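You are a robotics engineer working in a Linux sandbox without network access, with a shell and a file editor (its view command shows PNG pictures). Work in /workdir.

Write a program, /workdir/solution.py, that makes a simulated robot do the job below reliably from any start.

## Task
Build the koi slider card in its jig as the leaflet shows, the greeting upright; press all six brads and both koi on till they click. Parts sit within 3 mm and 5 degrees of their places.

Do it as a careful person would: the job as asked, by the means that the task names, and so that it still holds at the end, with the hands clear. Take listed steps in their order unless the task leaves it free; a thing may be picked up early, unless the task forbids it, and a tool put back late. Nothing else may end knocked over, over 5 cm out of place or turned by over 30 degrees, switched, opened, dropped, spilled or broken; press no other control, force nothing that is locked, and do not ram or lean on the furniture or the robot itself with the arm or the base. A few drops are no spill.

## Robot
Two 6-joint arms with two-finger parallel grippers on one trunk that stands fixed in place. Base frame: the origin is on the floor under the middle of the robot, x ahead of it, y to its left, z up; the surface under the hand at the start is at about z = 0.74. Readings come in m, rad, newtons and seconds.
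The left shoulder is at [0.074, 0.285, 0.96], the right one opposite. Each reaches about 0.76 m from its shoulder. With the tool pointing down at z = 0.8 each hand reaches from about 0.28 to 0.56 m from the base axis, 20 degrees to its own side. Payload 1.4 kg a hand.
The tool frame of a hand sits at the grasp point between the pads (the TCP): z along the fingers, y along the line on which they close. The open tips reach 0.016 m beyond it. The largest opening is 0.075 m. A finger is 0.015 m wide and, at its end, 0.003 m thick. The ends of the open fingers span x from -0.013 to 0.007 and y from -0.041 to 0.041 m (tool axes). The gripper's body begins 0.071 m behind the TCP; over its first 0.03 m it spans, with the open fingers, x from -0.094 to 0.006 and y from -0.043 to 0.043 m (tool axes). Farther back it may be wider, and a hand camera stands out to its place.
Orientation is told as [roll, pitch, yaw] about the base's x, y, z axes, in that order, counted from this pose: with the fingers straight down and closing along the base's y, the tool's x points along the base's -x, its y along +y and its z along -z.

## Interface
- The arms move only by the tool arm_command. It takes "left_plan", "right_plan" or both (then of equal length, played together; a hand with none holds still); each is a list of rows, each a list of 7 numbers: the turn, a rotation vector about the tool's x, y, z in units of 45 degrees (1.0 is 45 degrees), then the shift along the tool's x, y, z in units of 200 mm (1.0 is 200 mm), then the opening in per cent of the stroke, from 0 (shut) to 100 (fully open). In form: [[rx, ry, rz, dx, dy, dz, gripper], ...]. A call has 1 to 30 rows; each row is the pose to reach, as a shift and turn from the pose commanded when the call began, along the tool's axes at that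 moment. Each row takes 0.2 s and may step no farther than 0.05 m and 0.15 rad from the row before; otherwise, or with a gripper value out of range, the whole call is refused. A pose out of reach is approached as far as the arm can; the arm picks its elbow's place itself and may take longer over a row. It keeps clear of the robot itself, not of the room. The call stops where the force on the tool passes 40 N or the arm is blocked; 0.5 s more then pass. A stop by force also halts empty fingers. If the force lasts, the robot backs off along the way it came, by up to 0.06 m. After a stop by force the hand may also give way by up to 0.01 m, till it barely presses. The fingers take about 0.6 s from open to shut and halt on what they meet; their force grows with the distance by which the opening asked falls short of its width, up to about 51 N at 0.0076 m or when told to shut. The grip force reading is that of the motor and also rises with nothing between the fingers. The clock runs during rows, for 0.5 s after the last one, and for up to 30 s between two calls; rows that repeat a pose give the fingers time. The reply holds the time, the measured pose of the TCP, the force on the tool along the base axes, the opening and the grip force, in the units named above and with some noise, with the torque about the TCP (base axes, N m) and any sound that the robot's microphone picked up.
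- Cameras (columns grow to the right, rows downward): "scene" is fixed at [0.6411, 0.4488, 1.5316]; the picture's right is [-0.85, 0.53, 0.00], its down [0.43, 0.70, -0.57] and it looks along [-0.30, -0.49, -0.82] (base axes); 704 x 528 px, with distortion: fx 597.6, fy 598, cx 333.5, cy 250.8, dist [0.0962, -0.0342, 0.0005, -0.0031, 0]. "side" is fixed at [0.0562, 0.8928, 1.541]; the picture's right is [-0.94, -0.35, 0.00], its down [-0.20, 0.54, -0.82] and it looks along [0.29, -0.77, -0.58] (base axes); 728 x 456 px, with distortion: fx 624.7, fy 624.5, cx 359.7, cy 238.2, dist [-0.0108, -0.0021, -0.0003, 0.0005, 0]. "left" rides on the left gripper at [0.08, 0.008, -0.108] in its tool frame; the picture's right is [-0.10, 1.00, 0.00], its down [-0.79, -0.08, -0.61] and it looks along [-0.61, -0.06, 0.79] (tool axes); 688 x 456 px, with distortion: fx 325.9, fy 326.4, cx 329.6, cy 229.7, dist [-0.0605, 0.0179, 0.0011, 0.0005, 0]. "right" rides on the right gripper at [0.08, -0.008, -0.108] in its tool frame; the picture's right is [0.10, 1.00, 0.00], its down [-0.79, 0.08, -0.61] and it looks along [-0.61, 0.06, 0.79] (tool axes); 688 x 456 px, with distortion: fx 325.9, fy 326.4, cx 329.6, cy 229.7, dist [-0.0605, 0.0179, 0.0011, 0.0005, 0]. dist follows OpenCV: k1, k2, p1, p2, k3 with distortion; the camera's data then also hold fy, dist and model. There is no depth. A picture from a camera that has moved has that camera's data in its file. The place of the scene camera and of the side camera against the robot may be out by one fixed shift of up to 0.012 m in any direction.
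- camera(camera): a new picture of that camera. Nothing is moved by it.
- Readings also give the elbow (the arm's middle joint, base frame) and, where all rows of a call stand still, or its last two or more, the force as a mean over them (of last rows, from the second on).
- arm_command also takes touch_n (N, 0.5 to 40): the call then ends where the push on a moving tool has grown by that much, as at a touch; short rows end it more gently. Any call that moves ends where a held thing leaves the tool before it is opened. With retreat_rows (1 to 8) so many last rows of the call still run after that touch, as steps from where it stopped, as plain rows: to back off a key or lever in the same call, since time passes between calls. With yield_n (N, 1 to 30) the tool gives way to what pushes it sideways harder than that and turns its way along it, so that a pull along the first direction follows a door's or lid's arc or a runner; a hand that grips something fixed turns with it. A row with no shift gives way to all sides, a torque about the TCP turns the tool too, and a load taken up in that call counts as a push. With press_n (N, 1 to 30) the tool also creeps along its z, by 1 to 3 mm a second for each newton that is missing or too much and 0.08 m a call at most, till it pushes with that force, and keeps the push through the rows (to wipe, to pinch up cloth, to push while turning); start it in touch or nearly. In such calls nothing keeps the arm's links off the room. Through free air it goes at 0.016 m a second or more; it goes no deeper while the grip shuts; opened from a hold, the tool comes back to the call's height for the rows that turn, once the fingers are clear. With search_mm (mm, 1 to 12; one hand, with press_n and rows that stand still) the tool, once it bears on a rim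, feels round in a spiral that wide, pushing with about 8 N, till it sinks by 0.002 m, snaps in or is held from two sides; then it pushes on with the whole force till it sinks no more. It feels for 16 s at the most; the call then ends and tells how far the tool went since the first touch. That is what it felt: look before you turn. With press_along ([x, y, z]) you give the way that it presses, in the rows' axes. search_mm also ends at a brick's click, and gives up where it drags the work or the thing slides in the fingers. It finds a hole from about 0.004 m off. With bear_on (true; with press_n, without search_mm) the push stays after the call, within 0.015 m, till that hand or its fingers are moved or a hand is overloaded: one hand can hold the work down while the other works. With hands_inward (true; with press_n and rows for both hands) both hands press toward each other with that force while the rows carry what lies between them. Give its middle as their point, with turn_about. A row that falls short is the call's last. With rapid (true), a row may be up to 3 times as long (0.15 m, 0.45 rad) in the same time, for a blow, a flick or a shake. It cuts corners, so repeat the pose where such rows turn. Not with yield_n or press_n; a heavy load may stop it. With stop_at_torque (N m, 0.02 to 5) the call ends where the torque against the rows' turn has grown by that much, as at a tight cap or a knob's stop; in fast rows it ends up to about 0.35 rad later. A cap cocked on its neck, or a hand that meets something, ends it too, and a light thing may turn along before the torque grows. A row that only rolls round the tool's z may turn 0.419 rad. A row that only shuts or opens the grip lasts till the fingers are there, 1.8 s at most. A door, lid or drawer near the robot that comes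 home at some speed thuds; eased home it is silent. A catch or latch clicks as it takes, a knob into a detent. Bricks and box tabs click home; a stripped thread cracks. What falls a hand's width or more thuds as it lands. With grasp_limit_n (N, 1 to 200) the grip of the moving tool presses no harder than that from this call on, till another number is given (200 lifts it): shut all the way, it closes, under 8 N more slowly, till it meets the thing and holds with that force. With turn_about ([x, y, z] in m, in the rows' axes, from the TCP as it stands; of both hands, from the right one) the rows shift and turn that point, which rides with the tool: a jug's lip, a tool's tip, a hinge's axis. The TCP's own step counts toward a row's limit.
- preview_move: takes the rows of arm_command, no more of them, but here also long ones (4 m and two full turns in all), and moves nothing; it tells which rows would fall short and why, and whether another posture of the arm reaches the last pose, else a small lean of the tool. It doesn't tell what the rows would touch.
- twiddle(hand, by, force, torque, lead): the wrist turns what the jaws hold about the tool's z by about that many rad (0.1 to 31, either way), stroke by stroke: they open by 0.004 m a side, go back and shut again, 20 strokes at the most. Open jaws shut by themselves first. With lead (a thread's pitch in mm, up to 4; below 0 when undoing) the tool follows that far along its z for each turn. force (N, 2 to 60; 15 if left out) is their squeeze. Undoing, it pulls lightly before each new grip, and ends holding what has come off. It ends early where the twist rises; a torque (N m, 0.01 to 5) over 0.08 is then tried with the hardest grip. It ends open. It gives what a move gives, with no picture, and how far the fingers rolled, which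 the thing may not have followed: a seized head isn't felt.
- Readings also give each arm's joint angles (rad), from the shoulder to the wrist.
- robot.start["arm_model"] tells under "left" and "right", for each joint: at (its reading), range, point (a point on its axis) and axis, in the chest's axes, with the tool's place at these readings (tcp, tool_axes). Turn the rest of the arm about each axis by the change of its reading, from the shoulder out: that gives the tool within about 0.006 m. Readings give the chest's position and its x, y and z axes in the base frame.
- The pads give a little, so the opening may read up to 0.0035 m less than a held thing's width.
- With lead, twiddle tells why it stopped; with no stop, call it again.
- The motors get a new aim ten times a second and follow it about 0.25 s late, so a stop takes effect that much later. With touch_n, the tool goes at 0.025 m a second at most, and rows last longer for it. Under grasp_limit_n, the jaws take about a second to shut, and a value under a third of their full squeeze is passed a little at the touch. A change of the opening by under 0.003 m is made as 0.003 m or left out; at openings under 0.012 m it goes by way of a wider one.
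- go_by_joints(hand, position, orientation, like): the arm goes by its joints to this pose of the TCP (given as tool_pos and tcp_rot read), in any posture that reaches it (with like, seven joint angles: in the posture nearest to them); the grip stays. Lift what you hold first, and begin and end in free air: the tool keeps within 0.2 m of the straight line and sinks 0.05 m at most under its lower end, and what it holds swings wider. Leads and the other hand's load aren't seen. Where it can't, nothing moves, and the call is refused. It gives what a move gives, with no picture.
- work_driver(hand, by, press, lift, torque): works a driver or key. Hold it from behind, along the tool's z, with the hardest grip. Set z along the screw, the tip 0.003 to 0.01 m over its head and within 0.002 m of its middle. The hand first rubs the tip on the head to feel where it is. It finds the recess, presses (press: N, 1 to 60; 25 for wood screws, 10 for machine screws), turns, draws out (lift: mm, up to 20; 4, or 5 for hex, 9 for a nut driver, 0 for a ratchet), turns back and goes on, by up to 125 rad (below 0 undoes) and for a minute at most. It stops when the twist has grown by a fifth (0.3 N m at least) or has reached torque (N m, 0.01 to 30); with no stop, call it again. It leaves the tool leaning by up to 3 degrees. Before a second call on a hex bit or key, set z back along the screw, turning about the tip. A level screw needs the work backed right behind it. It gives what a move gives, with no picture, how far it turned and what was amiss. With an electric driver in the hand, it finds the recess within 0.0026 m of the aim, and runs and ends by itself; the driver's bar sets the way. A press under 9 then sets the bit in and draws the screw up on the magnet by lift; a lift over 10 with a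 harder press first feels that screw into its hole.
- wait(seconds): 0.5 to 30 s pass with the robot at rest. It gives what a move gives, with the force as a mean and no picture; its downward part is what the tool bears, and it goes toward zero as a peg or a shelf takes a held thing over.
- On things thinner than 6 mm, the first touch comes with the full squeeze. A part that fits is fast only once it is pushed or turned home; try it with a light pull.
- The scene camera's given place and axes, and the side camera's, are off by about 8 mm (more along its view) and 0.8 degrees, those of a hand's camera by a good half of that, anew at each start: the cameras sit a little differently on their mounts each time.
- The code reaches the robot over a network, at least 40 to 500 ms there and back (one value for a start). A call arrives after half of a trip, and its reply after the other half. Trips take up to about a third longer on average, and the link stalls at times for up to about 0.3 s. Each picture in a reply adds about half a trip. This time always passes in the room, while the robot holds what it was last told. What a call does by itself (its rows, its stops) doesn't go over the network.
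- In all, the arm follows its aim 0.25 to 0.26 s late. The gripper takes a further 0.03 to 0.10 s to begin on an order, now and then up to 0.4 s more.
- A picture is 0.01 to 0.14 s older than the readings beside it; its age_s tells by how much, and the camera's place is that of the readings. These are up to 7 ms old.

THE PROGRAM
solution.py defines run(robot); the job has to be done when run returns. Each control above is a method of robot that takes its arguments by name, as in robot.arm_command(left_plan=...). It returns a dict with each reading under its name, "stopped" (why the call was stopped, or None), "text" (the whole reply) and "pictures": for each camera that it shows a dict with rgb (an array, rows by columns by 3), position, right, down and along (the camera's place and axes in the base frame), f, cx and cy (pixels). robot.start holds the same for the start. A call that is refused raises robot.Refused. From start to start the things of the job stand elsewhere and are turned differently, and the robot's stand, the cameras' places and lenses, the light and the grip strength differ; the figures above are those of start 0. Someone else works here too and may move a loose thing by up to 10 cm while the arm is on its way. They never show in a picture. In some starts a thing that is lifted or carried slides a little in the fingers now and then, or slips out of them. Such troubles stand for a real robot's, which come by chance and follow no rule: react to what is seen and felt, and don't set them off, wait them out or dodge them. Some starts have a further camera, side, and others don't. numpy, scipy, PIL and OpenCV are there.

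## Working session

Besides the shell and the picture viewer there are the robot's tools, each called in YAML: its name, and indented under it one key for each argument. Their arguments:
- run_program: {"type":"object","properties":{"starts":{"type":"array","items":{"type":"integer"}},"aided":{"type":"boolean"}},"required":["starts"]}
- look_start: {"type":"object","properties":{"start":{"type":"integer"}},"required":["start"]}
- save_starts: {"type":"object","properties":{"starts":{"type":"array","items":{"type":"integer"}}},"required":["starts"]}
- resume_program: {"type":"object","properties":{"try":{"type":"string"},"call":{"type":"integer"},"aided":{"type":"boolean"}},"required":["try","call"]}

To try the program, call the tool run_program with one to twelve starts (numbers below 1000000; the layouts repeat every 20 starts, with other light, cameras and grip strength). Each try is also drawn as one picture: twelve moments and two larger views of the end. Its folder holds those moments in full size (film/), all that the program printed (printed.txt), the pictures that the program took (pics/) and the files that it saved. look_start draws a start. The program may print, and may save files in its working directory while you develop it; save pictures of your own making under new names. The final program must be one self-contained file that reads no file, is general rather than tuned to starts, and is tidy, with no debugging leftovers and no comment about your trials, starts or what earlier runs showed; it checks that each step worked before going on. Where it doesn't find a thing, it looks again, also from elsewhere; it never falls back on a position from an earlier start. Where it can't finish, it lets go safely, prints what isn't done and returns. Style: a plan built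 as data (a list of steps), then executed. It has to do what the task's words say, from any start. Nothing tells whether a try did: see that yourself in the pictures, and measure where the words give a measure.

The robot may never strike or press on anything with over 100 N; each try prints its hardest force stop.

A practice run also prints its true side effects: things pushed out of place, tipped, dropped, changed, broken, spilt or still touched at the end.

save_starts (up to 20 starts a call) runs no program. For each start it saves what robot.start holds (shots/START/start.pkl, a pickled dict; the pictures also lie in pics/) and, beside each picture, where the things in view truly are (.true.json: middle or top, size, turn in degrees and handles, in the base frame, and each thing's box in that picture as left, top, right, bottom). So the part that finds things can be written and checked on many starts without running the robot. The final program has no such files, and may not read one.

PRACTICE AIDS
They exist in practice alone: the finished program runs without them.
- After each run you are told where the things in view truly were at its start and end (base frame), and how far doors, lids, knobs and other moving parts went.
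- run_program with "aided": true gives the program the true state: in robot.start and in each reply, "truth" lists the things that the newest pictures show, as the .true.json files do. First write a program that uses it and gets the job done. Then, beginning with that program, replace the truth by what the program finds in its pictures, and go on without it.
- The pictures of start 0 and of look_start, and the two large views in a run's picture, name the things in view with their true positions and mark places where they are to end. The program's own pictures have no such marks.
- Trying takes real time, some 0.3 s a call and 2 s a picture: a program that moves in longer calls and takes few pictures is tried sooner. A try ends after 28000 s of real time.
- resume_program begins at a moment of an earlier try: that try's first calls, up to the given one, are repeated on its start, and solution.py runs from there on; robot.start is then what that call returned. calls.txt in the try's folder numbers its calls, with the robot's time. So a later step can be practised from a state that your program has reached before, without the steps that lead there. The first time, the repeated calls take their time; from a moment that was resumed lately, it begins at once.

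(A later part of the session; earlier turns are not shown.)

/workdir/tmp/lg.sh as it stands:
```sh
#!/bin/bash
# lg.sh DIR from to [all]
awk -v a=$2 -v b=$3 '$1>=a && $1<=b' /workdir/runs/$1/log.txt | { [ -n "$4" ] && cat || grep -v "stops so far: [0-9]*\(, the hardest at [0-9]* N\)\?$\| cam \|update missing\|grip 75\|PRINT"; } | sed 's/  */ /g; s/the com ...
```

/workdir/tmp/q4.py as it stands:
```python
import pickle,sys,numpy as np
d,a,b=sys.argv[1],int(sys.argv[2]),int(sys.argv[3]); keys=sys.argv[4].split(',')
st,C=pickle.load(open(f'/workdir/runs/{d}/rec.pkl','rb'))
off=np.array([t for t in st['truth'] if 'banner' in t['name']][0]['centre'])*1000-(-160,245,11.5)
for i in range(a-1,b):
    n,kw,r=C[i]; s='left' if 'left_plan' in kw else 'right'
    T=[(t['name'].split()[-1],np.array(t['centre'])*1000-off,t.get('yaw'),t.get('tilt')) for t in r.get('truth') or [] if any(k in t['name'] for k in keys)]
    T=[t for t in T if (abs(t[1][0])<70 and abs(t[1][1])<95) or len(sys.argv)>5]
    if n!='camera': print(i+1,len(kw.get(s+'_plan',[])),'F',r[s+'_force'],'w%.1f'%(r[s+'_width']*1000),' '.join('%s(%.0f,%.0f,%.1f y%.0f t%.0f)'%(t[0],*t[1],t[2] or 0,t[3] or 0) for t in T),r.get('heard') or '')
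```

```bash
cd /workdir; tmp/lg.sh 046_start242 826 866 | cut -c1-160; python3 tmp/q4.py 046_start242 852 865 koi,slider;  tmp/lg.sh 046_start241 915 960 | cut -c1-160
```

```text
827 fit koi seen 120 sup 0.89 [-90.1 -291 8 0 0 -0.2] mv [0.1 -0.1 0 0 0 -9.8] T [0.1 0 -0.1] y-90 t0
829 lower left 0.0 calls 2 miss [0.7 -0.7 0 -2 -2.5 -4.9] lag 1.6 Fz 0.1
830 fit koi seen 120 sup 0.93 [-90.1 -291 8.1 0 0 -0.2] mv [0 0 0.1 0 0 -0.9] T [0.1 0 -0.1] y-90 t0
835 lower left -1.0 calls 5 miss [0.7 0.2 1 8 1.9 0.7] lag 1.6 Fz -0.2
836 grip 0 width 21.8 force 27.8
837 fit koi seen 120 sup 0.93 [-90.4 -291 9.2 0 0 0.2] mv [-0.3 0 0.1 0.1 0 6.5] T [-0.6 0.1 -0.2] y-90 t0
841 fit koi seen 146 sup 0.67 [-22.3 -0.8 44.2 0.4 -0.4 0.2] mv [0 -0.1 -0.1 0.2 0.1 1.5] T [0.4 -0.1 -0.2] y-90 t0
846 lower left -0.7 calls 5 miss [0.1 0.2 0.7 2.1 -2.3 -1.2] lag 4.6 Fz 0.6
847 fit koi seen 141 sup 0.68 [-23.8 -1.3 25.4 -0.1 0.2 0.1] mv [0 0 0.1 0.4 0 0.6] T [0.8 0.4 0.6] y-90 t1
858 lower left 1.4 calls 11 miss [-0.3 0 -1.4 1.5 -0.8 -1.6] lag 12.1 Fz 3.8
859 grip 0 width 21.6 force 56.6
860 press 16 F [0.2, -0.5, 0.8] tool [-23 -6.1 30.4 0.1 0.5 89.4] w 21.6
861 press 21 F [-0.2, 0.1, 0.9] tool [-22.6 -5.8 30.4 0.2 0.2 89.5] w 21.6
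862 press 26 F [-2.9, -1.2, 1.9] tool [-22.1 -6.4 30.3 0.3 0.2 89.5] w 21.6
863 press 30 F [-0.3, 0.1, 0.7] tool [-22.1 -5.6 30.3 0.5 0.2 89.7] w 21.6
852 3 F [0.1, 0.0, 0.7] w21.8 slider(-24,-1,10.5 y95 t1) slider(22,1,9.5 y-105 t0) koi(22,3,15.5 y-90 t0) koi(-24,2,19.5 y-90 t1) 
853 3 F [-1.6, -0.7, 1.2] w21.8 slider(-23,-1,9.5 y95 t1) slider(22,1,9.5 y-105 t0) koi(22,3,15.5 y-90 t0) koi(-23,2,17.5 y-90 t1) 
854 3 F [-0.8, -1.2, 0.7] w21.8 slider(-24,-1,9.5 y95 t0) slider(22,1,9.5 y-105 t0) koi(22,3,15.5 y-90 t0) koi(-23,2,16.5 y-90 t1) 
855 3 F [-1.6, -0.5, 1.6] w21.8 slider(-23,-1,9.5 y95 t0) slider(22,1,9.5 y-105 t0) koi(22,3,15.5 y-90 t0) koi(-23,2,16.5 y-90 t1) 
856 3 F [-0.3, 0.6, 1.9] w21.8 slider(-23,-1,9.5 y95 t0) slider(22,1,9.5 y-105 t0) koi(22,3,15.5 y-90 t0) koi(-23,2,16.5 y-90 t1) 
857 3 F [-0.1, -1.3, 3.5] w21.8 slider(-23,-1,9.5 y95 t0) slider(22,1,9.5 y-105 t0) koi(22,3,15.5 y-90 t0) koi(-23,2,16.5 y-90 t1) 
858 3 F [0.3, -0.3, 3.8] w21.8 slider(-23,-1,9.5 y95 t0) slider(22,1,9.5 y-105 t0) koi(22,3,15.5 y-90 t0) koi(-23,2,16.5 y-90 t1) 
859 1 F [0.1, 0.8, 4.4] w21.6 slider(-23,-1,9.5 y95 t0) slider(22,1,9.5 y-105 t0) koi(22,3,15.5 y-90 t0) koi(-23,2,16.5 y-90 t0) 
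860 25 F [0.2, -0.5, 0.8] w21.6 slider(-23,-1,9.5 y95 t0) slider(22,1,9.5 y-105 t0) koi(22,3,15.5 y-90 t0) koi(-23,2,16.5 y-90 t0) 
861 25 F [-0.2, 0.1, 0.9] w21.6 slider(-23,0,9.5 y95 t0) slider(22,1,9.5 y-105 t0) koi(22,3,15.5 y-90 t0) koi(-23,3,17.5 y-90 t0) 
862 25 F [-2.9, -1.2, 1.9] w21.6 slider(-23,0,9.5 y95 t0) slider(22,1,9.5 y-105 t0) koi(22,3,15.5 y-90 t0) koi(-23,3,16.5 y-90 t0) 
863 25 F [-0.3, 0.1, 0.7] w21.6 slider(-23,0,9.5 y94 t0) slider(22,1,9.5 y-105 t0) koi(22,3,15.5 y-90 t0) koi(-23,3,16.5 y-90 t0) 
864 2 F [-1.3, 0.3, 0.0] w21.6 slider(-21,2,9.5 y93 t0) slider(22,1,9.5 y-105 t0) koi(22,3,15.5 y-90 t0) koi(-21,4,18.5 y-90 t0) 
865 5 F [0.6, 1.0, -1.4] w21.6 slider(-21,2,9.5 y93 t0) slider(22,1,9.5 y-105 t0) koi(22,3,15.5 y-90 t0) koi(-21,4,30.5 y-90 t0) 
915 located True slider [-24 -4.1 3 0 0 0] T [0 -0.9 0] y80 t0
915 === koi left at [-140 -140 0 0 0 0] SEAT cost 0.10 grip [-140 -144 20.5 0 0 -90] seat [-24 -4.1 10.5 0 0 0] release [-24 -8.1 31 0 0 -90] 0.3s
917 fit koi seen 120 sup 0.96 [-140 -139.7 0 0 0 -0.8] mv [0 0.3 0 0 0 -13.2] T [1 -0.2 0] y-91 t0
920 lower left 0.6 calls 3 miss [0.2 0.1 -0.6 -0.6 -0.7 1.6] lag 2.8 Fz 0.3
921 fit koi seen 120 sup 0.97 [-140 -139.5 0 0 0 -0.7] mv [0 0.2 0 0 0 1.9] T [1 -0.4 0] y-91 t0
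925 lower left -1.3 calls 4 miss [0.2 -0.8 1.3 -2.9 -1.3 0.3] lag 0.7 Fz -0.7
926 grip 0 width 21.6 force 29.0
927 fit koi seen 120 sup 0.90 [-141.4 -139.4 1.3 0 0 -0.8] mv [-1.3 0.1 0.3 -0.3 0 -2.4] T [0.3 -0.5 0.7] y-91 t0
931 fit koi seen 147 sup 0.69 [-27.4 -4.1 39.1 0.2 0.4 -0.4] mv [-0.1 0.1 0.1 -0.4 -0.1 2.9] T [0.3 0.2 0.9] y-91 t0
935 lower left -1.0 calls 4 miss [0 -0.4 1 -0.1 0.2 -0.9] lag 2.1 Fz 0.5
936 fit koi seen 172 sup 0.76 [-24 -3.7 25.2 0 0 0.1] mv [0 0 0.1 -0.3 0 1.4] T [1 -0.2 0.8] y-90 t0
944 lower left 0.6 calls 8 miss [-0.4 -0.1 -0.6 0.5 -1.3 -2.2] lag 4.7 Fz 2.4
945 grip 0 width 21.4 force 50.4
946 press 16 F [0.2, -0.6, 1.5] tool [-24.2 -7.7 28.4 -0.4 0 -90.2] w 21.4
947 press 21 F [-1.9, 1.8, 1.9] tool [-24.2 -7.5 28.1 -0.6 -0.3 -90.4] w 21.4
948 press 26 F [0.4, -1.3, 3.0] tool [-24 -7.4 28 -0.7 -0.5 -90.7] w 21.4
949 press 30 F [-1.3, 0.5, 2.9] tool [-24.4 -7.4 27.9 -0.7 -0.5 -91] w 21.4
954 fit koi seen 81 sup 0.96 [-141.2 -137 43.3 -0.3 0 0] mv [0.1 0 0.1 -0.1 0 1.7] T [1.2 0.1 0.7] y-90 t0
960 lower left 0.1 calls 6 miss [-0.3 0.3 -0.1 -0.7 -0.4 -0.3] lag 2.1 Fz 0.9
```

```bash
cd /workdir/src; wc -l *.py; cat g_job.py
```

```text
   61 a_geo.py
  180 b_shapes.py
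    6 build.py
  292 c_view.py
  330 d_arm.py
  318 e_scene.py
  299 f_plan.py
  399 g_job.py
    6 resume.py
    6 sub.py
 1897 total

# ---------------------------------------------------------------- the job

@dataclass(frozen=True)
class Step:
    action: str                  # 'lay', 'press' till it clicks, or 'straighten' what is already on
    kind: str
    where: str
    seat: tuple

    def __str__(self):
        return f'{self.action} {self.kind} {self.where}'


def pin(row, end, height):
    return ROWS[row], PIN_Y[end], height


PLAN = (
    [Step('lay', 'strip', f'on the {row} pins', (x, 0, CARD_TOP)) for row, x in ROWS.items()]
    + [Step('lay', 'slider', f'in the {lane} lane', (x, 0, CARD_TOP)) for lane, x in LANES.items()]
    + [Step('lay', f'{colour} band', f'on the {row} strip', (ROWS[row], 0, 7))
       for colour, row in (('mint', 'far'), ('teal', 'middle'), ('blue', 'near'))]
    + [Step('lay', 'lily pad', f'on the far {end} pin', pin('far', end, 10)) for end in PIN_Y]
    + [Step('lay', 'banner', 'on the near pins', (ROWS['near'], 0, 10))]
    + [Step('press', 'brad', f'on the {row} {end} pin', pin(row, end, 10 if row == 'middle' else 13))
       for row in ROWS for end in PIN_Y]
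    + [Step(action, 'koi', f'on the {lane} slider', (x, 0, 10.5))
       for action in ('press', 'straighten') for lane, x in LANES.items()]
)
ATTEMPTS, SEARCHES, STRAIGHTENINGS = 14, 2, 5
GRIP_FORCE, PRESS_FORCES = 30, (16, 21, 26, 30)
# Shifts, along the fingers' width and their closing line, with which a part is tried on its pins.
FEELERS = ((0, 0), (0, 0), (1.4, 0), (-1.4, 0), (0, 1.4), (0, -1.4), (2.8, 0), (-2.8, 0), (4.2, 0), (-4.2, 0))
# How a part may differ from what is known of it: at rest, in a lane, once gripped, in the fingers, and after
# sliding in them. The last three count along the fingers' width, their closing line and the vertical.
RESTING = spread(1.2, 1.2, 0.6, 0.002, 0.002, 0.05)
IN_LANE = spread(1.2, 4, 0.2, 0.002, 0.002, 0.05)
GRIPPED = spread(0.8, 2, 1, 0.004, 0.004, 0.03)
STEADY = spread(0.5, 0.5, 0.7, 0.004, 0.004, 0.01)
SLID = spread(1.2, 0.5, 2.5, 0.004, 0.04, 0.015)
GRIP_RISE = 1.0              # the squeeze lifts a part by about so much
HEADROOM = 1.2               # left between the fingers and a band
PLACE_TOLERANCE, TURN_TOLERANCE = 2.2, np.radians(3)


class Job(Scene):

    def clear_height(self, tool):
        points = OPEN_HAND
        if self.held:
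            corners = put(self.in_hand @ inv(self.held.pose), self.held.corners())
            points = np.vstack([hand_points(self.working.width), corners])
        return aloft(tool, points)

    def lift(self, arm):
        self.rise(arm, self.clear_height(arm.tool)[2, 3])

    def watch(self, arm):
        view = self.look(arm, [part for part in self.loose if part.seen or part.outlines])
        if view is None:
            raise Trouble('the board is not in sight')
        return view

    # Picking

    def confirm(self, arm, part, reaches):
        """Measures the part that is to be gripped anew; it must still be where it was.

        A hidden part, or a brad whose outline is unclear, is left to the grip to confirm.
        """
        view, before = self.watch(arm), part.pose
        fit = self.fit_part(view, part, RESTING, reaches)
        if fit.seen < 10 or fit.support < 0.5 and part.kind == 'brad' and view.shows_brad(before):
            part.pose = before
        elif fit.support < 0.5 or norm(gap(before, part.pose) * (1, 1, 1, 0, 0, 60)) > 4:
            part.pose = before
            self.forget(part)
            self.update(view)
            raise Trouble(f'the {part.kind} is not where it was')

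    def approach(self, move, opening):
        """Brings the fingers, so wide open, down beside the part."""
        arm, part = move.arm, move.part
        self.use(arm)
        self.lift(arm)
        arm.opening = STROKE
        arm.travel(self.clear_height(part.pose @ move.hold))
        self.confirm(arm, part, (12, 6, 3, 3))
        arm.opening = opening + 12
        arm.lower(raised(part.pose @ move.hold, 16), 8)
        self.confirm(arm, part, (6, 3, 3))
        arm.opening = opening
        if arm.lower(part.pose @ move.hold, 4) > (5 if part.kind == 'brad' else 2):
            raise Trouble(f'something is in the way beside the {part.kind}')

    def push_nearer(self, move):
        arm, part = move.arm, move.part
        self.approach(move, move.width)
        part.pose = move.seat
        self.forget(part)
        arm.sweep(move.seat @ move.hold)
        self.lift(arm)
        self.find_lost()

    def pick(self, move):
        arm, part = move.arm, move.part
        self.approach(move, move.width + GAP_TO_PICK)
        arm.grip(0, grasp_limit_n=GRIP_FORCE)
        if not -5.5 < arm.width - move.width < 2:
            raise Trouble(f'the grip on the {part.kind} failed')
        self.take(move)

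    def take(self, move):
        arm, part = move.arm, move.part
        view, move.origin, part.pose = self.watch(arm), part.pose, raised(part.pose, GRIP_RISE)
        self.fit_part(view, part, arm.across(GRIPPED), (6, 3, 3))
        self.held, self.in_hand = part, inv(arm.tool) @ part.pose

    def holds(self, arm):
        return arm.width > 0.6 * KINDS[self.held.kind].width

    def check_held(self, arm):
        """Finds how the part lies in the fingers: it may have slid along them or swung between them."""
        part = self.held
        if not self.holds(arm):
            raise Trouble(f'the {part.kind} slipped out')
        view, pads = self.watch(arm), arm.tool @ frame((0, 0, 13))
        start = part.pose
        fit = self.fit_part(view, part, arm.across(STEADY), (5, 3, 3))
        needed = max(0.6, fit.support + 0.3)
        swings = np.radians((0, 5, -5, 10, -10, 15, -15, 20, -20) if KINDS[part.kind].turns else (0,))
        for swing in swings if fit.support < 0.48 else ():
            part.pose = pads @ frame(vector=(0, swing, 0)) @ inv(pads) @ start
            slid = self.fit_part(view, part, arm.across(SLID), (14, 7, 3, 3))
            if slid.support > needed and slid.seen > 0.6 * fit.seen:
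                fit, needed = slid, slid.support + 0.1
        part.pose = fit.pose
        self.in_hand = inv(arm.tool) @ part.pose

    # Placing

    def carry_to(self, arm, seat):
        if arm.tool[2, 3] + 12 < self.clear_height(arm.tool)[2, 3]:
            arm.move(raised(arm.tool, 12), pace=4)
        self.lift(arm)
        arm.travel(self.clear_height(seat @ inv(self.in_hand)))

    def hover(self, arm, seat, height):
        """Brings the held part this high over the seat; gives the tool's pose at the seat and the drop that the fingers need."""
        self.check_held(arm)
        arm.lower(raised(seat, height) @ inv(self.in_hand), 5)
        self.check_held(arm)
        goal, leaving = seat @ inv(self.in_hand), hand_points(arm.width + 1 + GAP_TO_LEAVE)
        return goal, max(0.5, 0.5 - self.around(self.held, 1, HEADROOM).room(goal[None], leaving)[0])

    def let_go(self, arm):
        """Opens the fingers as wide as there is room for, and lifts them off."""
        around, least = self.around(self.held, 2, 2 * HEADROOM), arm.width + 1 + GAP_TO_LEAVE
        wider = itertools.takewhile(lambda opening: around.room(arm.tool[None], hand_points(opening))[0] > 0,
                                    least + np.arange(4, 0.6 * arm.width + 1, 4))
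        arm.grip(min(max([least, *wider]), STROKE))
        self.held = None
        self.lift(arm)
        arm.grip(STROKE)

    def set_down(self, arm, place):
        part = self.held
        self.carry_to(arm, place)
        goal, drop = self.hover(arm, place, 14)
        arm.lower(raised(goal, drop), 3)
        self.let_go(arm)
        part.pose, part.outlines = place, []

    def insert(self, arm, seat, click):
        """Brings the held part over its seat and down onto its pins or post."""
        entry = {'slider': 7, 'koi': 16}.get(self.held.kind, PIN_TOP) - seat[2, 3]
        self.carry_to(arm, seat)
        for along, across in FEELERS:
            goal, drop = self.hover(arm, moved(seat, arm.heading @ (along, across, 0)), entry + 10)
            drop *= not click
            if arm.lower(raised(goal, drop), 2.2, guided=entry - drop) < max(entry / 2 - drop, 1):
                return
            arm.move(raised(goal, entry + 18), pace=4)
        raise Trouble(f'the {self.held.kind} does not go on')

    def press_on(self, move, step):
        """Sets the held part on its pin or post and presses harder and harder till the click is heard."""
        arm, part = move.arm, move.part
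        arm.clicked = False
        try:
            self.insert(arm, move.seat, click=True)
            arm.grip(0, grasp_limit_n=200)
            for force in PRESS_FORCES:
                if not arm.clicked:
                    arm.press(put(arm.tool, self.in_hand[:3, 3]), force)
            arm.relax()
            if not arm.clicked:
                raise Trouble(f'the {part.kind} does not click')
        finally:
            if arm.clicked:
                self.count_built(part, move.seat)
        if part.kind == 'koi':
            self.centre(arm, frame(step.seat))
        self.let_go(arm)

    def centre(self, arm, seat):
        """Slides and turns the gripped koi, which is fast on its slider, to its place in the lane."""
        koi = self.held
        for _ in range(5):
            view, miss = self.watch(arm), gap(seat, koi.pose)
            koi.pose = moved(seat, miss * (1, 1, 0, 0, 0, 1))
            self.fit_part(view, koi, IN_LANE, (8, 4, 3, 3))
            self.in_hand, miss = inv(arm.tool) @ koi.pose, gap(koi.pose, seat) * (1, 1, 0, 0, 0, 1)
            if norm(miss[:2]) < 0.5 * PLACE_TOLERANCE and abs(miss[5]) < 0.5 * TURN_TOLERANCE:
                break
            goal = moved(koi.pose, miss) @ inv(self.in_hand)
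            arm.glide(moved(arm.command, gap(arm.reading, arm.aim(goal))), 1, still=2)
        arm.relax()

    def sits(self, arm, part, seat):
        """Whether a picture shows the released part at its seat. Pins leave a part either there or far off."""
        pinned, part.pose = part.kind != 'slider', seat
        fit = self.fit_part(self.watch(arm), part, RESTING, (4, 3) if pinned else (10, 5, 3, 3))
        if pinned or fit.seen < 10:
            part.pose = seat
        if fit.seen >= 10 and fit.support < 0.45:
            self.forget(part)
            return False
        return norm(gap(seat, part.pose)[:2]) < PLACE_TOLERANCE

    def lay(self, move, step):
        self.insert(move.arm, move.seat, click=False)
        self.let_go(move.arm)
        if not self.sits(move.arm, move.part, frame(step.seat)):
            raise Trouble(f'the {step.kind} does not sit right')
        self.count_built(move.part, move.part.pose)

    def count_built(self, part, pose):
        part.pose = pose
        self.loose.remove(part)
        self.built.append(part)

    # Steps

    def count_fallen(self, step):
        """Counts a part as built that was lost from sight or from the hand and has been found at the step's seat."""
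        seat = frame(step.seat)
        for part in self.loose if step.action == 'lay' else ():
            if part.kind == step.kind and norm(gap(seat, part.pose) * (1, 1, 1, 0, 0, 50)) < PLACE_TOLERANCE:
                return self.count_built(part, seat)

    def in_lane(self, kind, step):
        return min((part for part in self.built if part.kind == kind),
                   key=lambda part: abs(part.pose[0, 3] - step.seat[0]))

    def locate(self, part, step):
        """Finds, from up to three sides, where along the step's lane a slider or its koi is; tells whether it did."""
        start, found = part.pose, []
        lane = frame((*step.seat[:2], step.seat[2] if part.kind == 'koi' else CARD_TOP))
        spins = np.radians((0, -12, 12, -24, 24) if part.kind == 'koi' else (0,))
        for view in self.views_of(put(start, (0, 0, 10))):
            fits = []
            for y, spin in itertools.product(np.arange(-20, 21, 5), spins):
                part.pose = moved(lane, (0, y, 0, 0, 0, spin))
                fits.append(self.fit_part(view, part, IN_LANE, (5, 3, 3)))
            fit, part.pose = max(fits, key=lambda fit: fit.support * fit.seen / (fit.seen + 5)), start
            if fit.seen >= 10 and fit.support > 0.55:
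                found.append(gap(lane, fit.pose) * (1, 1, 0, 0, 0, 1))
        if found:
            part.pose = moved(lane, np.median(found, 0))
        return bool(found)

    def seat_for(self, step):
        """Where the step's part belongs; for a koi that is over its slider, wherever that is in its lane."""
        if step.kind != 'koi':
            return frame(step.seat)
        slider = self.in_lane('slider', step)
        self.locate(slider, step)
        return frame((*slider.pose[:2, 3], step.seat[2]))

    def choose(self, step):
        """The next move for this step; it looks for the part again if none is known that can be moved."""
        def best():
            parts = [part for part in self.loose if part.kind == step.kind]
            return parts and next_move(self, parts, seat)
        seat = self.seat_for(step)
        move = best()
        if not move:
            self.survey(step.kind)
            move = best()
        if move and step.kind == 'brad' and len(move.part.outlines) < 3:
            self.look_around(put(move.part.pose, BRAD_MIDDLE))
            move = best()
        return move

    def forget(self, part):
        self.loose = [thing for thing in self.loose if thing is not part]
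        self.lost = part.pose

    def find_lost(self):
        if self.lost is not None:
            place, self.lost = self.lost[:3, 3] * (1, 1, 0), None
            self.look_around(place)

    def recover(self, move):
        """Frees the hand after a failure, and looks where a part may have got to.

        A part that is fast is only let go: lifting it would lift the card.
        """
        arm, loose = move.arm, self.held in self.loose
        arm.failures.append((move.seat if self.held else move.part.pose) @ move.hold)
        if loose and self.holds(arm):
            move.seat = resting_place(self, arm, move.origin)
            self.set_down(arm, move.seat)
        else:
            if loose:
                self.follow_hand(arm)
                self.forget(self.held)
            self.let_go(arm)
        self.find_lost()

    def make(self, move, step):
        if move.action == 'shove':
            return self.push_nearer(move)
        self.pick(move)
        if move.action == 'set down':
            self.set_down(move.arm, move.seat)
        elif step.action == 'press':
            self.press_on(move, step)
        else:
            self.lay(move, step)

    def mount(self, step):
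        """Works at a step till its part sits; tells whether it does."""
        failed, searches, before = None, 0, len(self.built)
        for _ in range(ATTEMPTS):
            try:
                if failed:
                    self.recover(failed)
                    failed = None
                    self.count_fallen(step)
                if len(self.built) > before or searches == SEARCHES:
                    break
                failed = move = self.choose(step)
                if move:
                    self.make(move, step)
                failed, searches = None, searches + (not move)
            except Trouble as trouble:
                print(f'{step}: {trouble}')
        return len(self.built) > before

    def straighten(self, step):
        """Grips a mounted koi again for as long as the pictures show it off its place; tells whether it sits."""
        koi, seat, aim = self.in_lane('koi', step), frame(step.seat), None
        for _ in range(STRAIGHTENINGS):
            try:
                if not self.locate(koi, step):
                    raise Trouble('the koi is not in sight')
                miss = gap(seat, koi.pose)
                if norm(miss[:2]) < PLACE_TOLERANCE and abs(miss[5]) < TURN_TOLERANCE:
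                    return True
                move = carry(self, [koi], [seat], 0)
                if not move:
                    break
                self.pick(move)
                aim = seat if aim is None else moved(aim, (0, -0.7 * miss[1], 0))
                self.centre(move.arm, aim)
            except Trouble as trouble:
                print(f'{step}: {trouble}')
            self.let_go(self.working)
        return False

    def do(self, step):
        return self.straighten(step) if step.action == 'straighten' else self.mount(step)

    def withdraw(self):
        """Lets go of what is still held, as low as can be, and clears the hands."""
        arm = self.working
        if self.held:
            room = Relief(self.others(self.held), 2).room(np.eye(4)[None], self.held.corners())[0]
            arm.lower(raised(arm.tool, 1 - room), 3)
            self.let_go(arm)
        if arm:
            self.park(arm)


def run(robot):
    job, left = Job(robot), list(PLAN)
    try:
        job.find_board()
        job.survey()
        while left and job.do(left[0]):
            left.pop(0)
        job.withdraw()
    except Trouble as trouble:
        print(trouble)
    for step in left:
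        print(f'not done: {step}')
```

```bash
cd /workdir/src; cat d_arm.py
```

```text
# ---------------------------------------------------------------- arms

DOWN = np.diag([-1.0, 1.0, -1.0, 1.0])


class Trouble(Exception):
    """A step did not go as planned."""


def tool_pose(place, yaw=0.0, lean=0.0, roll=0.0):
    """Fingers down; lean turns about their closing line (camera down if above 0), roll across it."""
    return frame(place, (0, 0, yaw)) @ frame(vector=(roll, 0, 0)) @ frame(vector=(0, -lean, 0)) @ DOWN


class Arm:
    """One arm: learns from its camera where its tool truly is, and moves the tool there."""
    # How far the arm may differ from its model: joint zeros, sag under load, stand, tool mount.
    FAULTS = np.r_[[0.03] * 6, [0.01] * 6, 25, 25, 8, 0.03, 0.03, 0.05, [2] * 3, [0.01] * 3]
    SCATTER = spread([0.4] * 3, [0.0018] * 3)
    LINK_WEIGHTS = np.array([0, 12, 10, 4.5, 4, 7]) / 1000
    STIFFNESS = np.array([80, 80, 80, 10, 10, 10]) * 1000
    STRAIGHTEST = 0.60           # an elbow that is stretched further may flip over
    EASY_BEND = 0.9              # one that is bent less than this may fall short of its aim

    def __init__(self, robot, side, arms):
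        self.robot, self.side, self.sign, self.reply = robot, side, 1 if side == 'left' else -1, robot.start
        self.arms, model = arms, robot.start['arm_model'][side]
        chest = frame(np.array(robot.start['chest position']) * 1000,
                      Rotation.from_matrix(np.array(robot.start['chest axes']).T).as_rotvec())
        self.joints = [i for i, (low, high) in enumerate(model['range']) if high > low]
        self.zero, self.limits, axes, points = (
            np.array(model[key])[self.joints] for key in ('at', 'range', 'axis', 'point'))
        self.limits = self.limits + (0.03, -0.03)
        self.limits[2, 0] = self.STRAIGHTEST
        self.axes = axes / norm(axes, axis=1)[:, None] @ chest[:3, :3].T
        self.points = put(chest, points * 1000)
        self.tool_at_zero = chest @ frame(np.array(model['tcp']) * 1000,
                                          Rotation.from_matrix(np.array(model['tool_axes']).T).as_rotvec())
        self.stand, self.local = frame((0, 0, -TABLE_HEIGHT - BOARD_THICK)), np.eye(4)
        self.faults, self.fault_doubt, self.records = np.zeros(24), np.eye(24), []
        self.nominal_eye = inv(self.reading) @ View(robot.start['pictures'][side]).pose
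        self.eye, self.eyes = self.nominal_eye, []
        self.command, self.adrift, self.opening = self.reading, False, self.width
        self.clicked, self.failures = False, []

    # Readings

    @property
    def reading(self):
        return frame(np.array(self.reply[self.side + '_tool_pos']) * 1000,
                     Rotation.from_euler('xyz', self.reply[self.side + '_tcp_rot']).as_rotvec()) @ DOWN

    @property
    def width(self):
        return self.reply[self.side + '_width'] * 1000

    @property
    def push(self):
        return self.reply[self.side + '_force'][2]

    @property
    def angles(self):
        rough = np.array(self.reply[self.side + '_joint angles'])[self.joints]
        return self.solve(self.reading[None], rough, self.nominal, margin=-1)[0][0]

    @property
    def tool(self):
        return self.true(self.angles[None])[0][0]

    @property
    def base(self):
        stand = (self.faults * self.FAULTS)[12:18]
        return frame(stand[:3], stand[3:]) @ self.stand

    @property
    def shoulder(self):
        return put(self.base, (*self.points[0, :2], self.points[1, 2]))

    @property
    def heading(self):
        """The turn about the vertical that takes the board's y to the line on which the fingers close."""
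        x, y = self.tool[:2, 1]
        return turn((0, 0, np.arctan2(-x, y)))

    def across(self, doubt):
        axes = np.kron(np.eye(2), self.heading)
        return axes @ doubt @ axes.T

    def ledge(self):
        left, right = (arm.base for arm in self.arms)
        return Thing('ledge', LEDGE, moved(left, gap(left, right) / 2))

    def parking(self, sign):
        """Where the left (1) or the right (-1) hand waits: over its end of the board, if that is beside the shoulder."""
        aside = sign * put(inv(self.stand), (0, 380 * sign, 0))[1]
        return self.stand @ tool_pose((230, np.clip(aside, 300, 440) * sign, TABLE_HEIGHT + 250))

    def hand(self):
        return Thing('hand', fingers(self.width) + BODY, self.tool)

    # Kinematics, each for a batch of postures

    def nominal(self, angles):
        """The tool's pose and the joints' axes and points, as the robot reckons them."""
        pose, axes, points = np.eye(4), [], []
        for axis, point, angle in zip(self.axes, self.points, (angles - self.zero).T):
            link = np.tile(np.eye(4), (len(angles), 1, 1))
            link[:, :3, :3] = turn(angle[:, None] * axis)
            link[:, :3, 3] = point - link[:, :3, :3] @ point
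            pose = pose @ link
            axes.append(pose[:, :3, :3] @ axis)
            points.append(pose[:, :3, :3] @ point + pose[:, :3, 3])
        return pose @ self.tool_at_zero, np.stack(axes, 1), np.stack(points, 1)

    def modelled(self, angles, faults):
        """The same in the board's frame, for an arm with these faults."""
        zeros, sag, stand, mount = (faults * self.FAULTS).reshape(4, 6)
        tool, axes, points = self.nominal(angles)
        middles = (points + np.concatenate([points[:, 1:], tool[:, None, :3, 3]], 1)) / 2
        levers = np.cross(middles[:, None] - points[:, :, None], (0, 0, -1))
        loads = np.einsum('njkc,njc,jk->nj', levers, axes, np.triu(np.ones((6, 6))) * self.LINK_WEIGHTS)
        tool, axes, points = self.nominal(angles + zeros + sag * loads)
        stand = frame(stand[:3], stand[3:]) @ self.stand
        return stand @ tool @ frame(mount[:3], mount[3:]), axes @ stand[:3, :3].T, put(stand, points)

    def true(self, angles):
        tool, axes, points = self.modelled(angles, self.faults)
        return self.local @ tool, axes, points

    def solve(self, goals, start, model, margin=0.0):
        """The joint angles for these tool poses, and which of the poses they reach."""
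        angles, scale = np.broadcast_to(start, (len(goals), 6)), np.array([1, 1, 1, 200, 200, 200])
        low, high = self.limits[:, 0] + margin, self.limits[:, 1] - margin
        for _ in range(25):
            tool, axes, points = model(angles)
            error = gap(tool, goals) * scale
            slope = np.concatenate([np.cross(axes, tool[:, None, :3, 3] - points), axes], 2) * scale
            for _ in range(2):
                step = np.linalg.solve(slope @ slope.transpose(0, 2, 1) + 10 * np.eye(6), slope @ error[..., None])[..., 0]
                slope[(angles <= low) & (step < 0) | (angles >= high) & (step > 0)] = 0
            before, angles = angles, np.clip(
                angles + step / np.maximum(1, np.abs(step).max(1, keepdims=True) / 0.3), low, high)
            if np.abs(angles - before).max() < 1e-5:
                break
        return angles, norm(error, axis=1) < 0.1

    def leeway(self, tools):
        """How far the gripper's body and fingertips stay ahead of what the robot keeps clear round its trunk."""
        ahead = (inv(self.base) @ tools)[:, 0]
        return np.minimum(ahead @ (-32, 0, -136, 1) - 15 * abs(ahead[:, 1]) - 235,
                          ahead @ (12, 0, 15, 1) - 45 * abs(ahead[:, 1]) - 155)

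    def may_reach(self, tools):
        """A quick test that rules out tool poses: too tilted, too far, or too near the robot or its other hand."""
        other = self.parking(-self.sign)[:2, 3]
        usable = ((tools[:, 2, 2] < -0.5) & (self.leeway(tools) > -35)
                  & (norm(tools[:, :3] @ (-44, 0, -240, 1) - self.shoulder, axis=1) < 550)
                  & (norm(tools[:, :2] @ (0, 0, -130, 1) - other, axis=1) > 230))
        usable[usable] = self.overlap(tools[usable]) == 0
        return usable

    def overlap(self, tools):
        """How far the hand would have to move away from the robot to keep a safe distance from the ledge."""
        local = inv(self.ledge().pose) @ tools
        x, z = (local[..., i, :3] @ OPEN_HAND.T + local[..., i, 3:] for i in (0, 2))
        return ((LEDGE_FRONT + 8 - x) * ((LEDGE_Z[0] - 3 < z) & (z < LEDGE_Z[1] + 3))).max(-1).clip(0)

    def off_ledge(self, tools, least=0.0):
        tools = np.array(tools)
        tools[..., :3, 3] += np.maximum(self.overlap(tools), least)[..., None] * self.stand[:3, 0]
        return tools

    def postures(self, goals, margin=0.06):
        """Elbow-up joint angles for true tool poses, and which of the poses are in reach."""
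        goals = np.asarray(goals)
        local = inv(self.stand) @ goals
        away = local[:, :3, 3] - self.points[0]
        bearing = np.arctan2(away[:, 1], away[:, 0])
        roll = (bearing - np.arctan2(local[:, 0, 1] * -1, local[:, 1, 1]) + np.pi) % (2 * np.pi) - np.pi
        start = np.tile([0, 0.7, 1.3, 0.9, np.pi / 2, 0], (len(goals), 1))
        start[:, [0, 5]] = np.c_[bearing, np.clip(roll, -2, 2)] * np.sign(self.axes[0, 2])
        return self.solve(goals, start, self.true, margin)

    # Learning from pictures

    def camera_slopes(self, angles):
        cameras = self.modelled(angles, self.faults)[0] @ self.eye
        slopes = [gap(cameras, self.modelled(angles, self.faults + nudge)[0] @ self.eye) / 1e-3
                  for nudge in np.eye(24) * 1e-3]
        return cameras, np.stack(slopes, 2)

    def camera_doubt(self):
        slope = self.camera_slopes(self.angles[None])[1][0]
        return slope @ self.fault_doubt @ slope.T + self.SCATTER

    def learn(self, fit):
        """Refits the arm's faults to all camera poses found so far, the given one included."""
        weight = fit.information @ inv(np.eye(6) + self.SCATTER @ fit.information)
        self.records.append((self.angles, fit.pose, weight))
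        angles, found, weights = map(np.array, zip(*self.records))
        for _ in range(3 if len(self.records) < 8 else 1):
            cameras, slopes = self.camera_slopes(angles)
            errors = gap(cameras, found)
            misfit = np.einsum('ni,nij,nj->n', errors, weights, errors)
            trust = np.where(np.arange(len(errors)) < len(errors) - 1, 1 / (1 + misfit / 30), 1)
            weighted = slopes.transpose(0, 2, 1) @ weights * trust[:, None, None]
            self.fault_doubt = inv((weighted @ slopes).sum(0) + np.eye(24))
            self.faults = self.faults + self.fault_doubt @ (np.einsum('nij,nj->i', weighted, errors) - self.faults)
        self.local = fit.pose @ inv(self.modelled(angles[-1:], self.faults)[0][0] @ self.eye)

    def picture(self):
        view = View(self.robot.camera(camera=self.side)['pictures'][self.side])
        view.pose = self.tool @ self.eye
        return view

    def sight_fingers(self, view):
        """Refines the camera's place on the hand from the outline of the open fingers."""
        hand, nominal = self.hand(), self.tool @ self.nominal_eye
        tips = Thing('tips', hand.solids[:10], hand.pose)
        hand.solids = hand.solids[10:]
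        fit = view.fit([tips, hand], [tips], view, spread([4.5] * 3, [0.005] * 3), (25, 15, 8, 4, 3), nominal)
        if fit.seen > 80 and fit.support > 0.6:
            self.eyes.append(gap(self.nominal_eye, inv(hand.pose) @ fit.pose))
            self.eye = moved(self.nominal_eye, np.median(self.eyes, 0))
        view.pose = hand.pose @ self.eye

    # Moving

    def play(self, poses, **options):
        """Sends nominal tool poses as rows; a call that is cut short is trouble."""
        for first in range(0, len(poses), 30):
            steps = gap(np.eye(4), inv(self.command) @ np.array(poses[first:first + 30]))
            rows = [[*(step[3:] / (np.pi / 4)), *(step[:3] / 200), 100 * min(self.opening / STROKE, 1)]
                    for step in steps]
            try:
                self.reply = self.robot.arm_command(**{self.side + '_plan': np.array(rows).tolist()}, **options)
            except self.robot.Refused as refusal:
                raise Trouble(f'a move was refused ({refusal})') from None
            self.clicked |= any(sound in str(self.reply.get('heard')) for sound in ('snap', 'click'))
            self.command = poses[first:first + 30][-1]
            if self.reply['stopped'] or 'out of reach' in self.reply['text']:
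                self.command, self.adrift = self.reading, True
                raise Trouble(f"the {self.side} arm was stopped ({self.reply['stopped'] or 'out of reach'})")

    def glide(self, end, pace, still=1):
        """Shifts the command straight to a nominal pose, by pace mm a row."""
        step = gap(self.command, end)
        count = int(max(norm(step[:3]) / pace, norm(step[3:]) / 0.12)) + 1
        self.play([moved(self.command, step * (i + 1) / count) for i in range(count)] + [end] * still)

    def aim(self, goal):
        """The nominal pose at which the tool is truly at the goal."""
        angles, reached = self.solve(self.off_ledge([goal]), self.angles, self.true)
        if not reached.all():
            raise Trouble(f"out of the {self.side} arm's reach")
        return self.nominal(angles)[0][0]

    def move(self, goal, pace=15):
        self.glide(self.aim(goal), pace)

    def travel(self, goal):
        """Takes the tool to a true pose by way of the joints; its height and tilt change evenly."""
        self.local = np.eye(4)
        (last,), reached = self.postures([goal], 0)
        if not reached.all():
            raise Trouble(f"out of the {self.side} arm's reach")
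        share = np.linspace(0, 1, 41)
        angles = self.angles + share[:, None] * (last - self.angles)
        poses = self.true(angles)[0]
        poses[:, 2, 3] = np.interp(share, (0, 1), poses[[0, -1], 2, 3])
        up = poses[0, 2, :3] + share[:, None] * (poses[-1, 2, :3] - poses[0, 2, :3])
        up = np.einsum('nij,nj->ni', poses[:, :3, :3], up / norm(up, axis=1)[:, None])
        poses[:, :3, :3] = turn(np.cross(up, (0, 0, 1))) @ poses[:, :3, :3]
        leeway = self.leeway(poses)
        wanted = np.minimum(np.minimum(leeway[0] + 200 * share, leeway[-1] + 200 * (1 - share)), 10)
        poses = self.off_ledge(poses, wanted - leeway)
        bend = np.minimum(np.minimum(angles[0, 2] + 2 * share, last[2] + 2 * (1 - share)), 0.8)
        angles = self.solve(poses, angles, self.true, np.outer(bend - self.STRAIGHTEST, np.eye(6)[2]))[0]
        poses = self.nominal(angles)[0]
        steps = gap(poses[:-1], poses[1:])
        rows = np.r_[0, np.cumsum(np.max([norm(steps[:, :3], axis=1) / 40, norm(steps[:, 3:], axis=1) / 0.135,
                                          np.abs(np.diff(angles[:, :3], axis=0)).max(1) / 0.12 + 1e-6], 0))]
        speeds = np.minimum(np.arange(rows[-1] + 2, 0, -1) / 3, 1)
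        share, known = np.interp(np.cumsum(speeds) / speeds.sum() * rows[-1], rows, share), share
        offset = gap(poses[0], self.command)
        poses = self.nominal(np.array([np.interp(share, known, joint) for joint in angles.T]).T)[0]
        poses = [moved(pose, (1 - part) * offset) for pose, part in zip(poses, share)]
        self.play(poses + poses[-1:] * 2)

    def lower(self, goal, step, guided=0.0):
        """Creeps down to a true pose and gives the height that is left where it bears on something.

        It never turns back, so the joints' friction stays the same. It steers out the lag
        except over the last guided mm, where pins lead the way.
        """
        free, before = 0.0, np.inf
        while True:
            miss, lag = gap(self.tool, goal), gap(self.command, self.reading)[2]
            height = -miss[2]
            if before - height > 1.5:
                free = max(min(lag, 12), 0)
            if height < 0.7 or lag > max(12, free + 7) or lag > max(6, free + 2) and self.push > 4.5:
                return height
            miss *= (0.7, 0.7, 0, 0.5, 0.5, 0.7) if height > guided else np.zeros(6)
            miss[2], before = -np.clip(height, 1.2, step), height
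            self.glide(moved(self.command, gap(self.reading, self.aim(moved(self.tool, miss)))), 4.5, still=2)

    def sweep(self, goal):
        """Slides the tool straight to a true pose in short steps, steering out the lag."""
        start = self.tool
        way = gap(start, goal)
        for share in np.linspace(0, 1, int(norm(way[:3]) / 6) + 2)[1:]:
            self.glide(moved(self.command, 0.7 * gap(self.reading, self.aim(moved(start, share * way)))), 3)

    def press(self, point, force):
        """Bears straight down at a point and eases off again: each joint aims as far ahead as its share of the force asks."""
        angles = self.angles
        _, axes, points = self.true(angles[None])
        torques = -force * np.cross(axes[0], point - points[0])[:, 2]
        shares = np.interp(np.arange(25), (-1, 12, 15, 23), (0.1, 1, 1, 0.1))
        self.play(list(self.nominal(angles + np.outer(shares, torques / self.STIFFNESS))[0]))

    def relax(self):
        self.glide(self.reading, 8)

    def grip(self, opening, **options):
        self.opening = opening
        self.play([self.command], **options)
```

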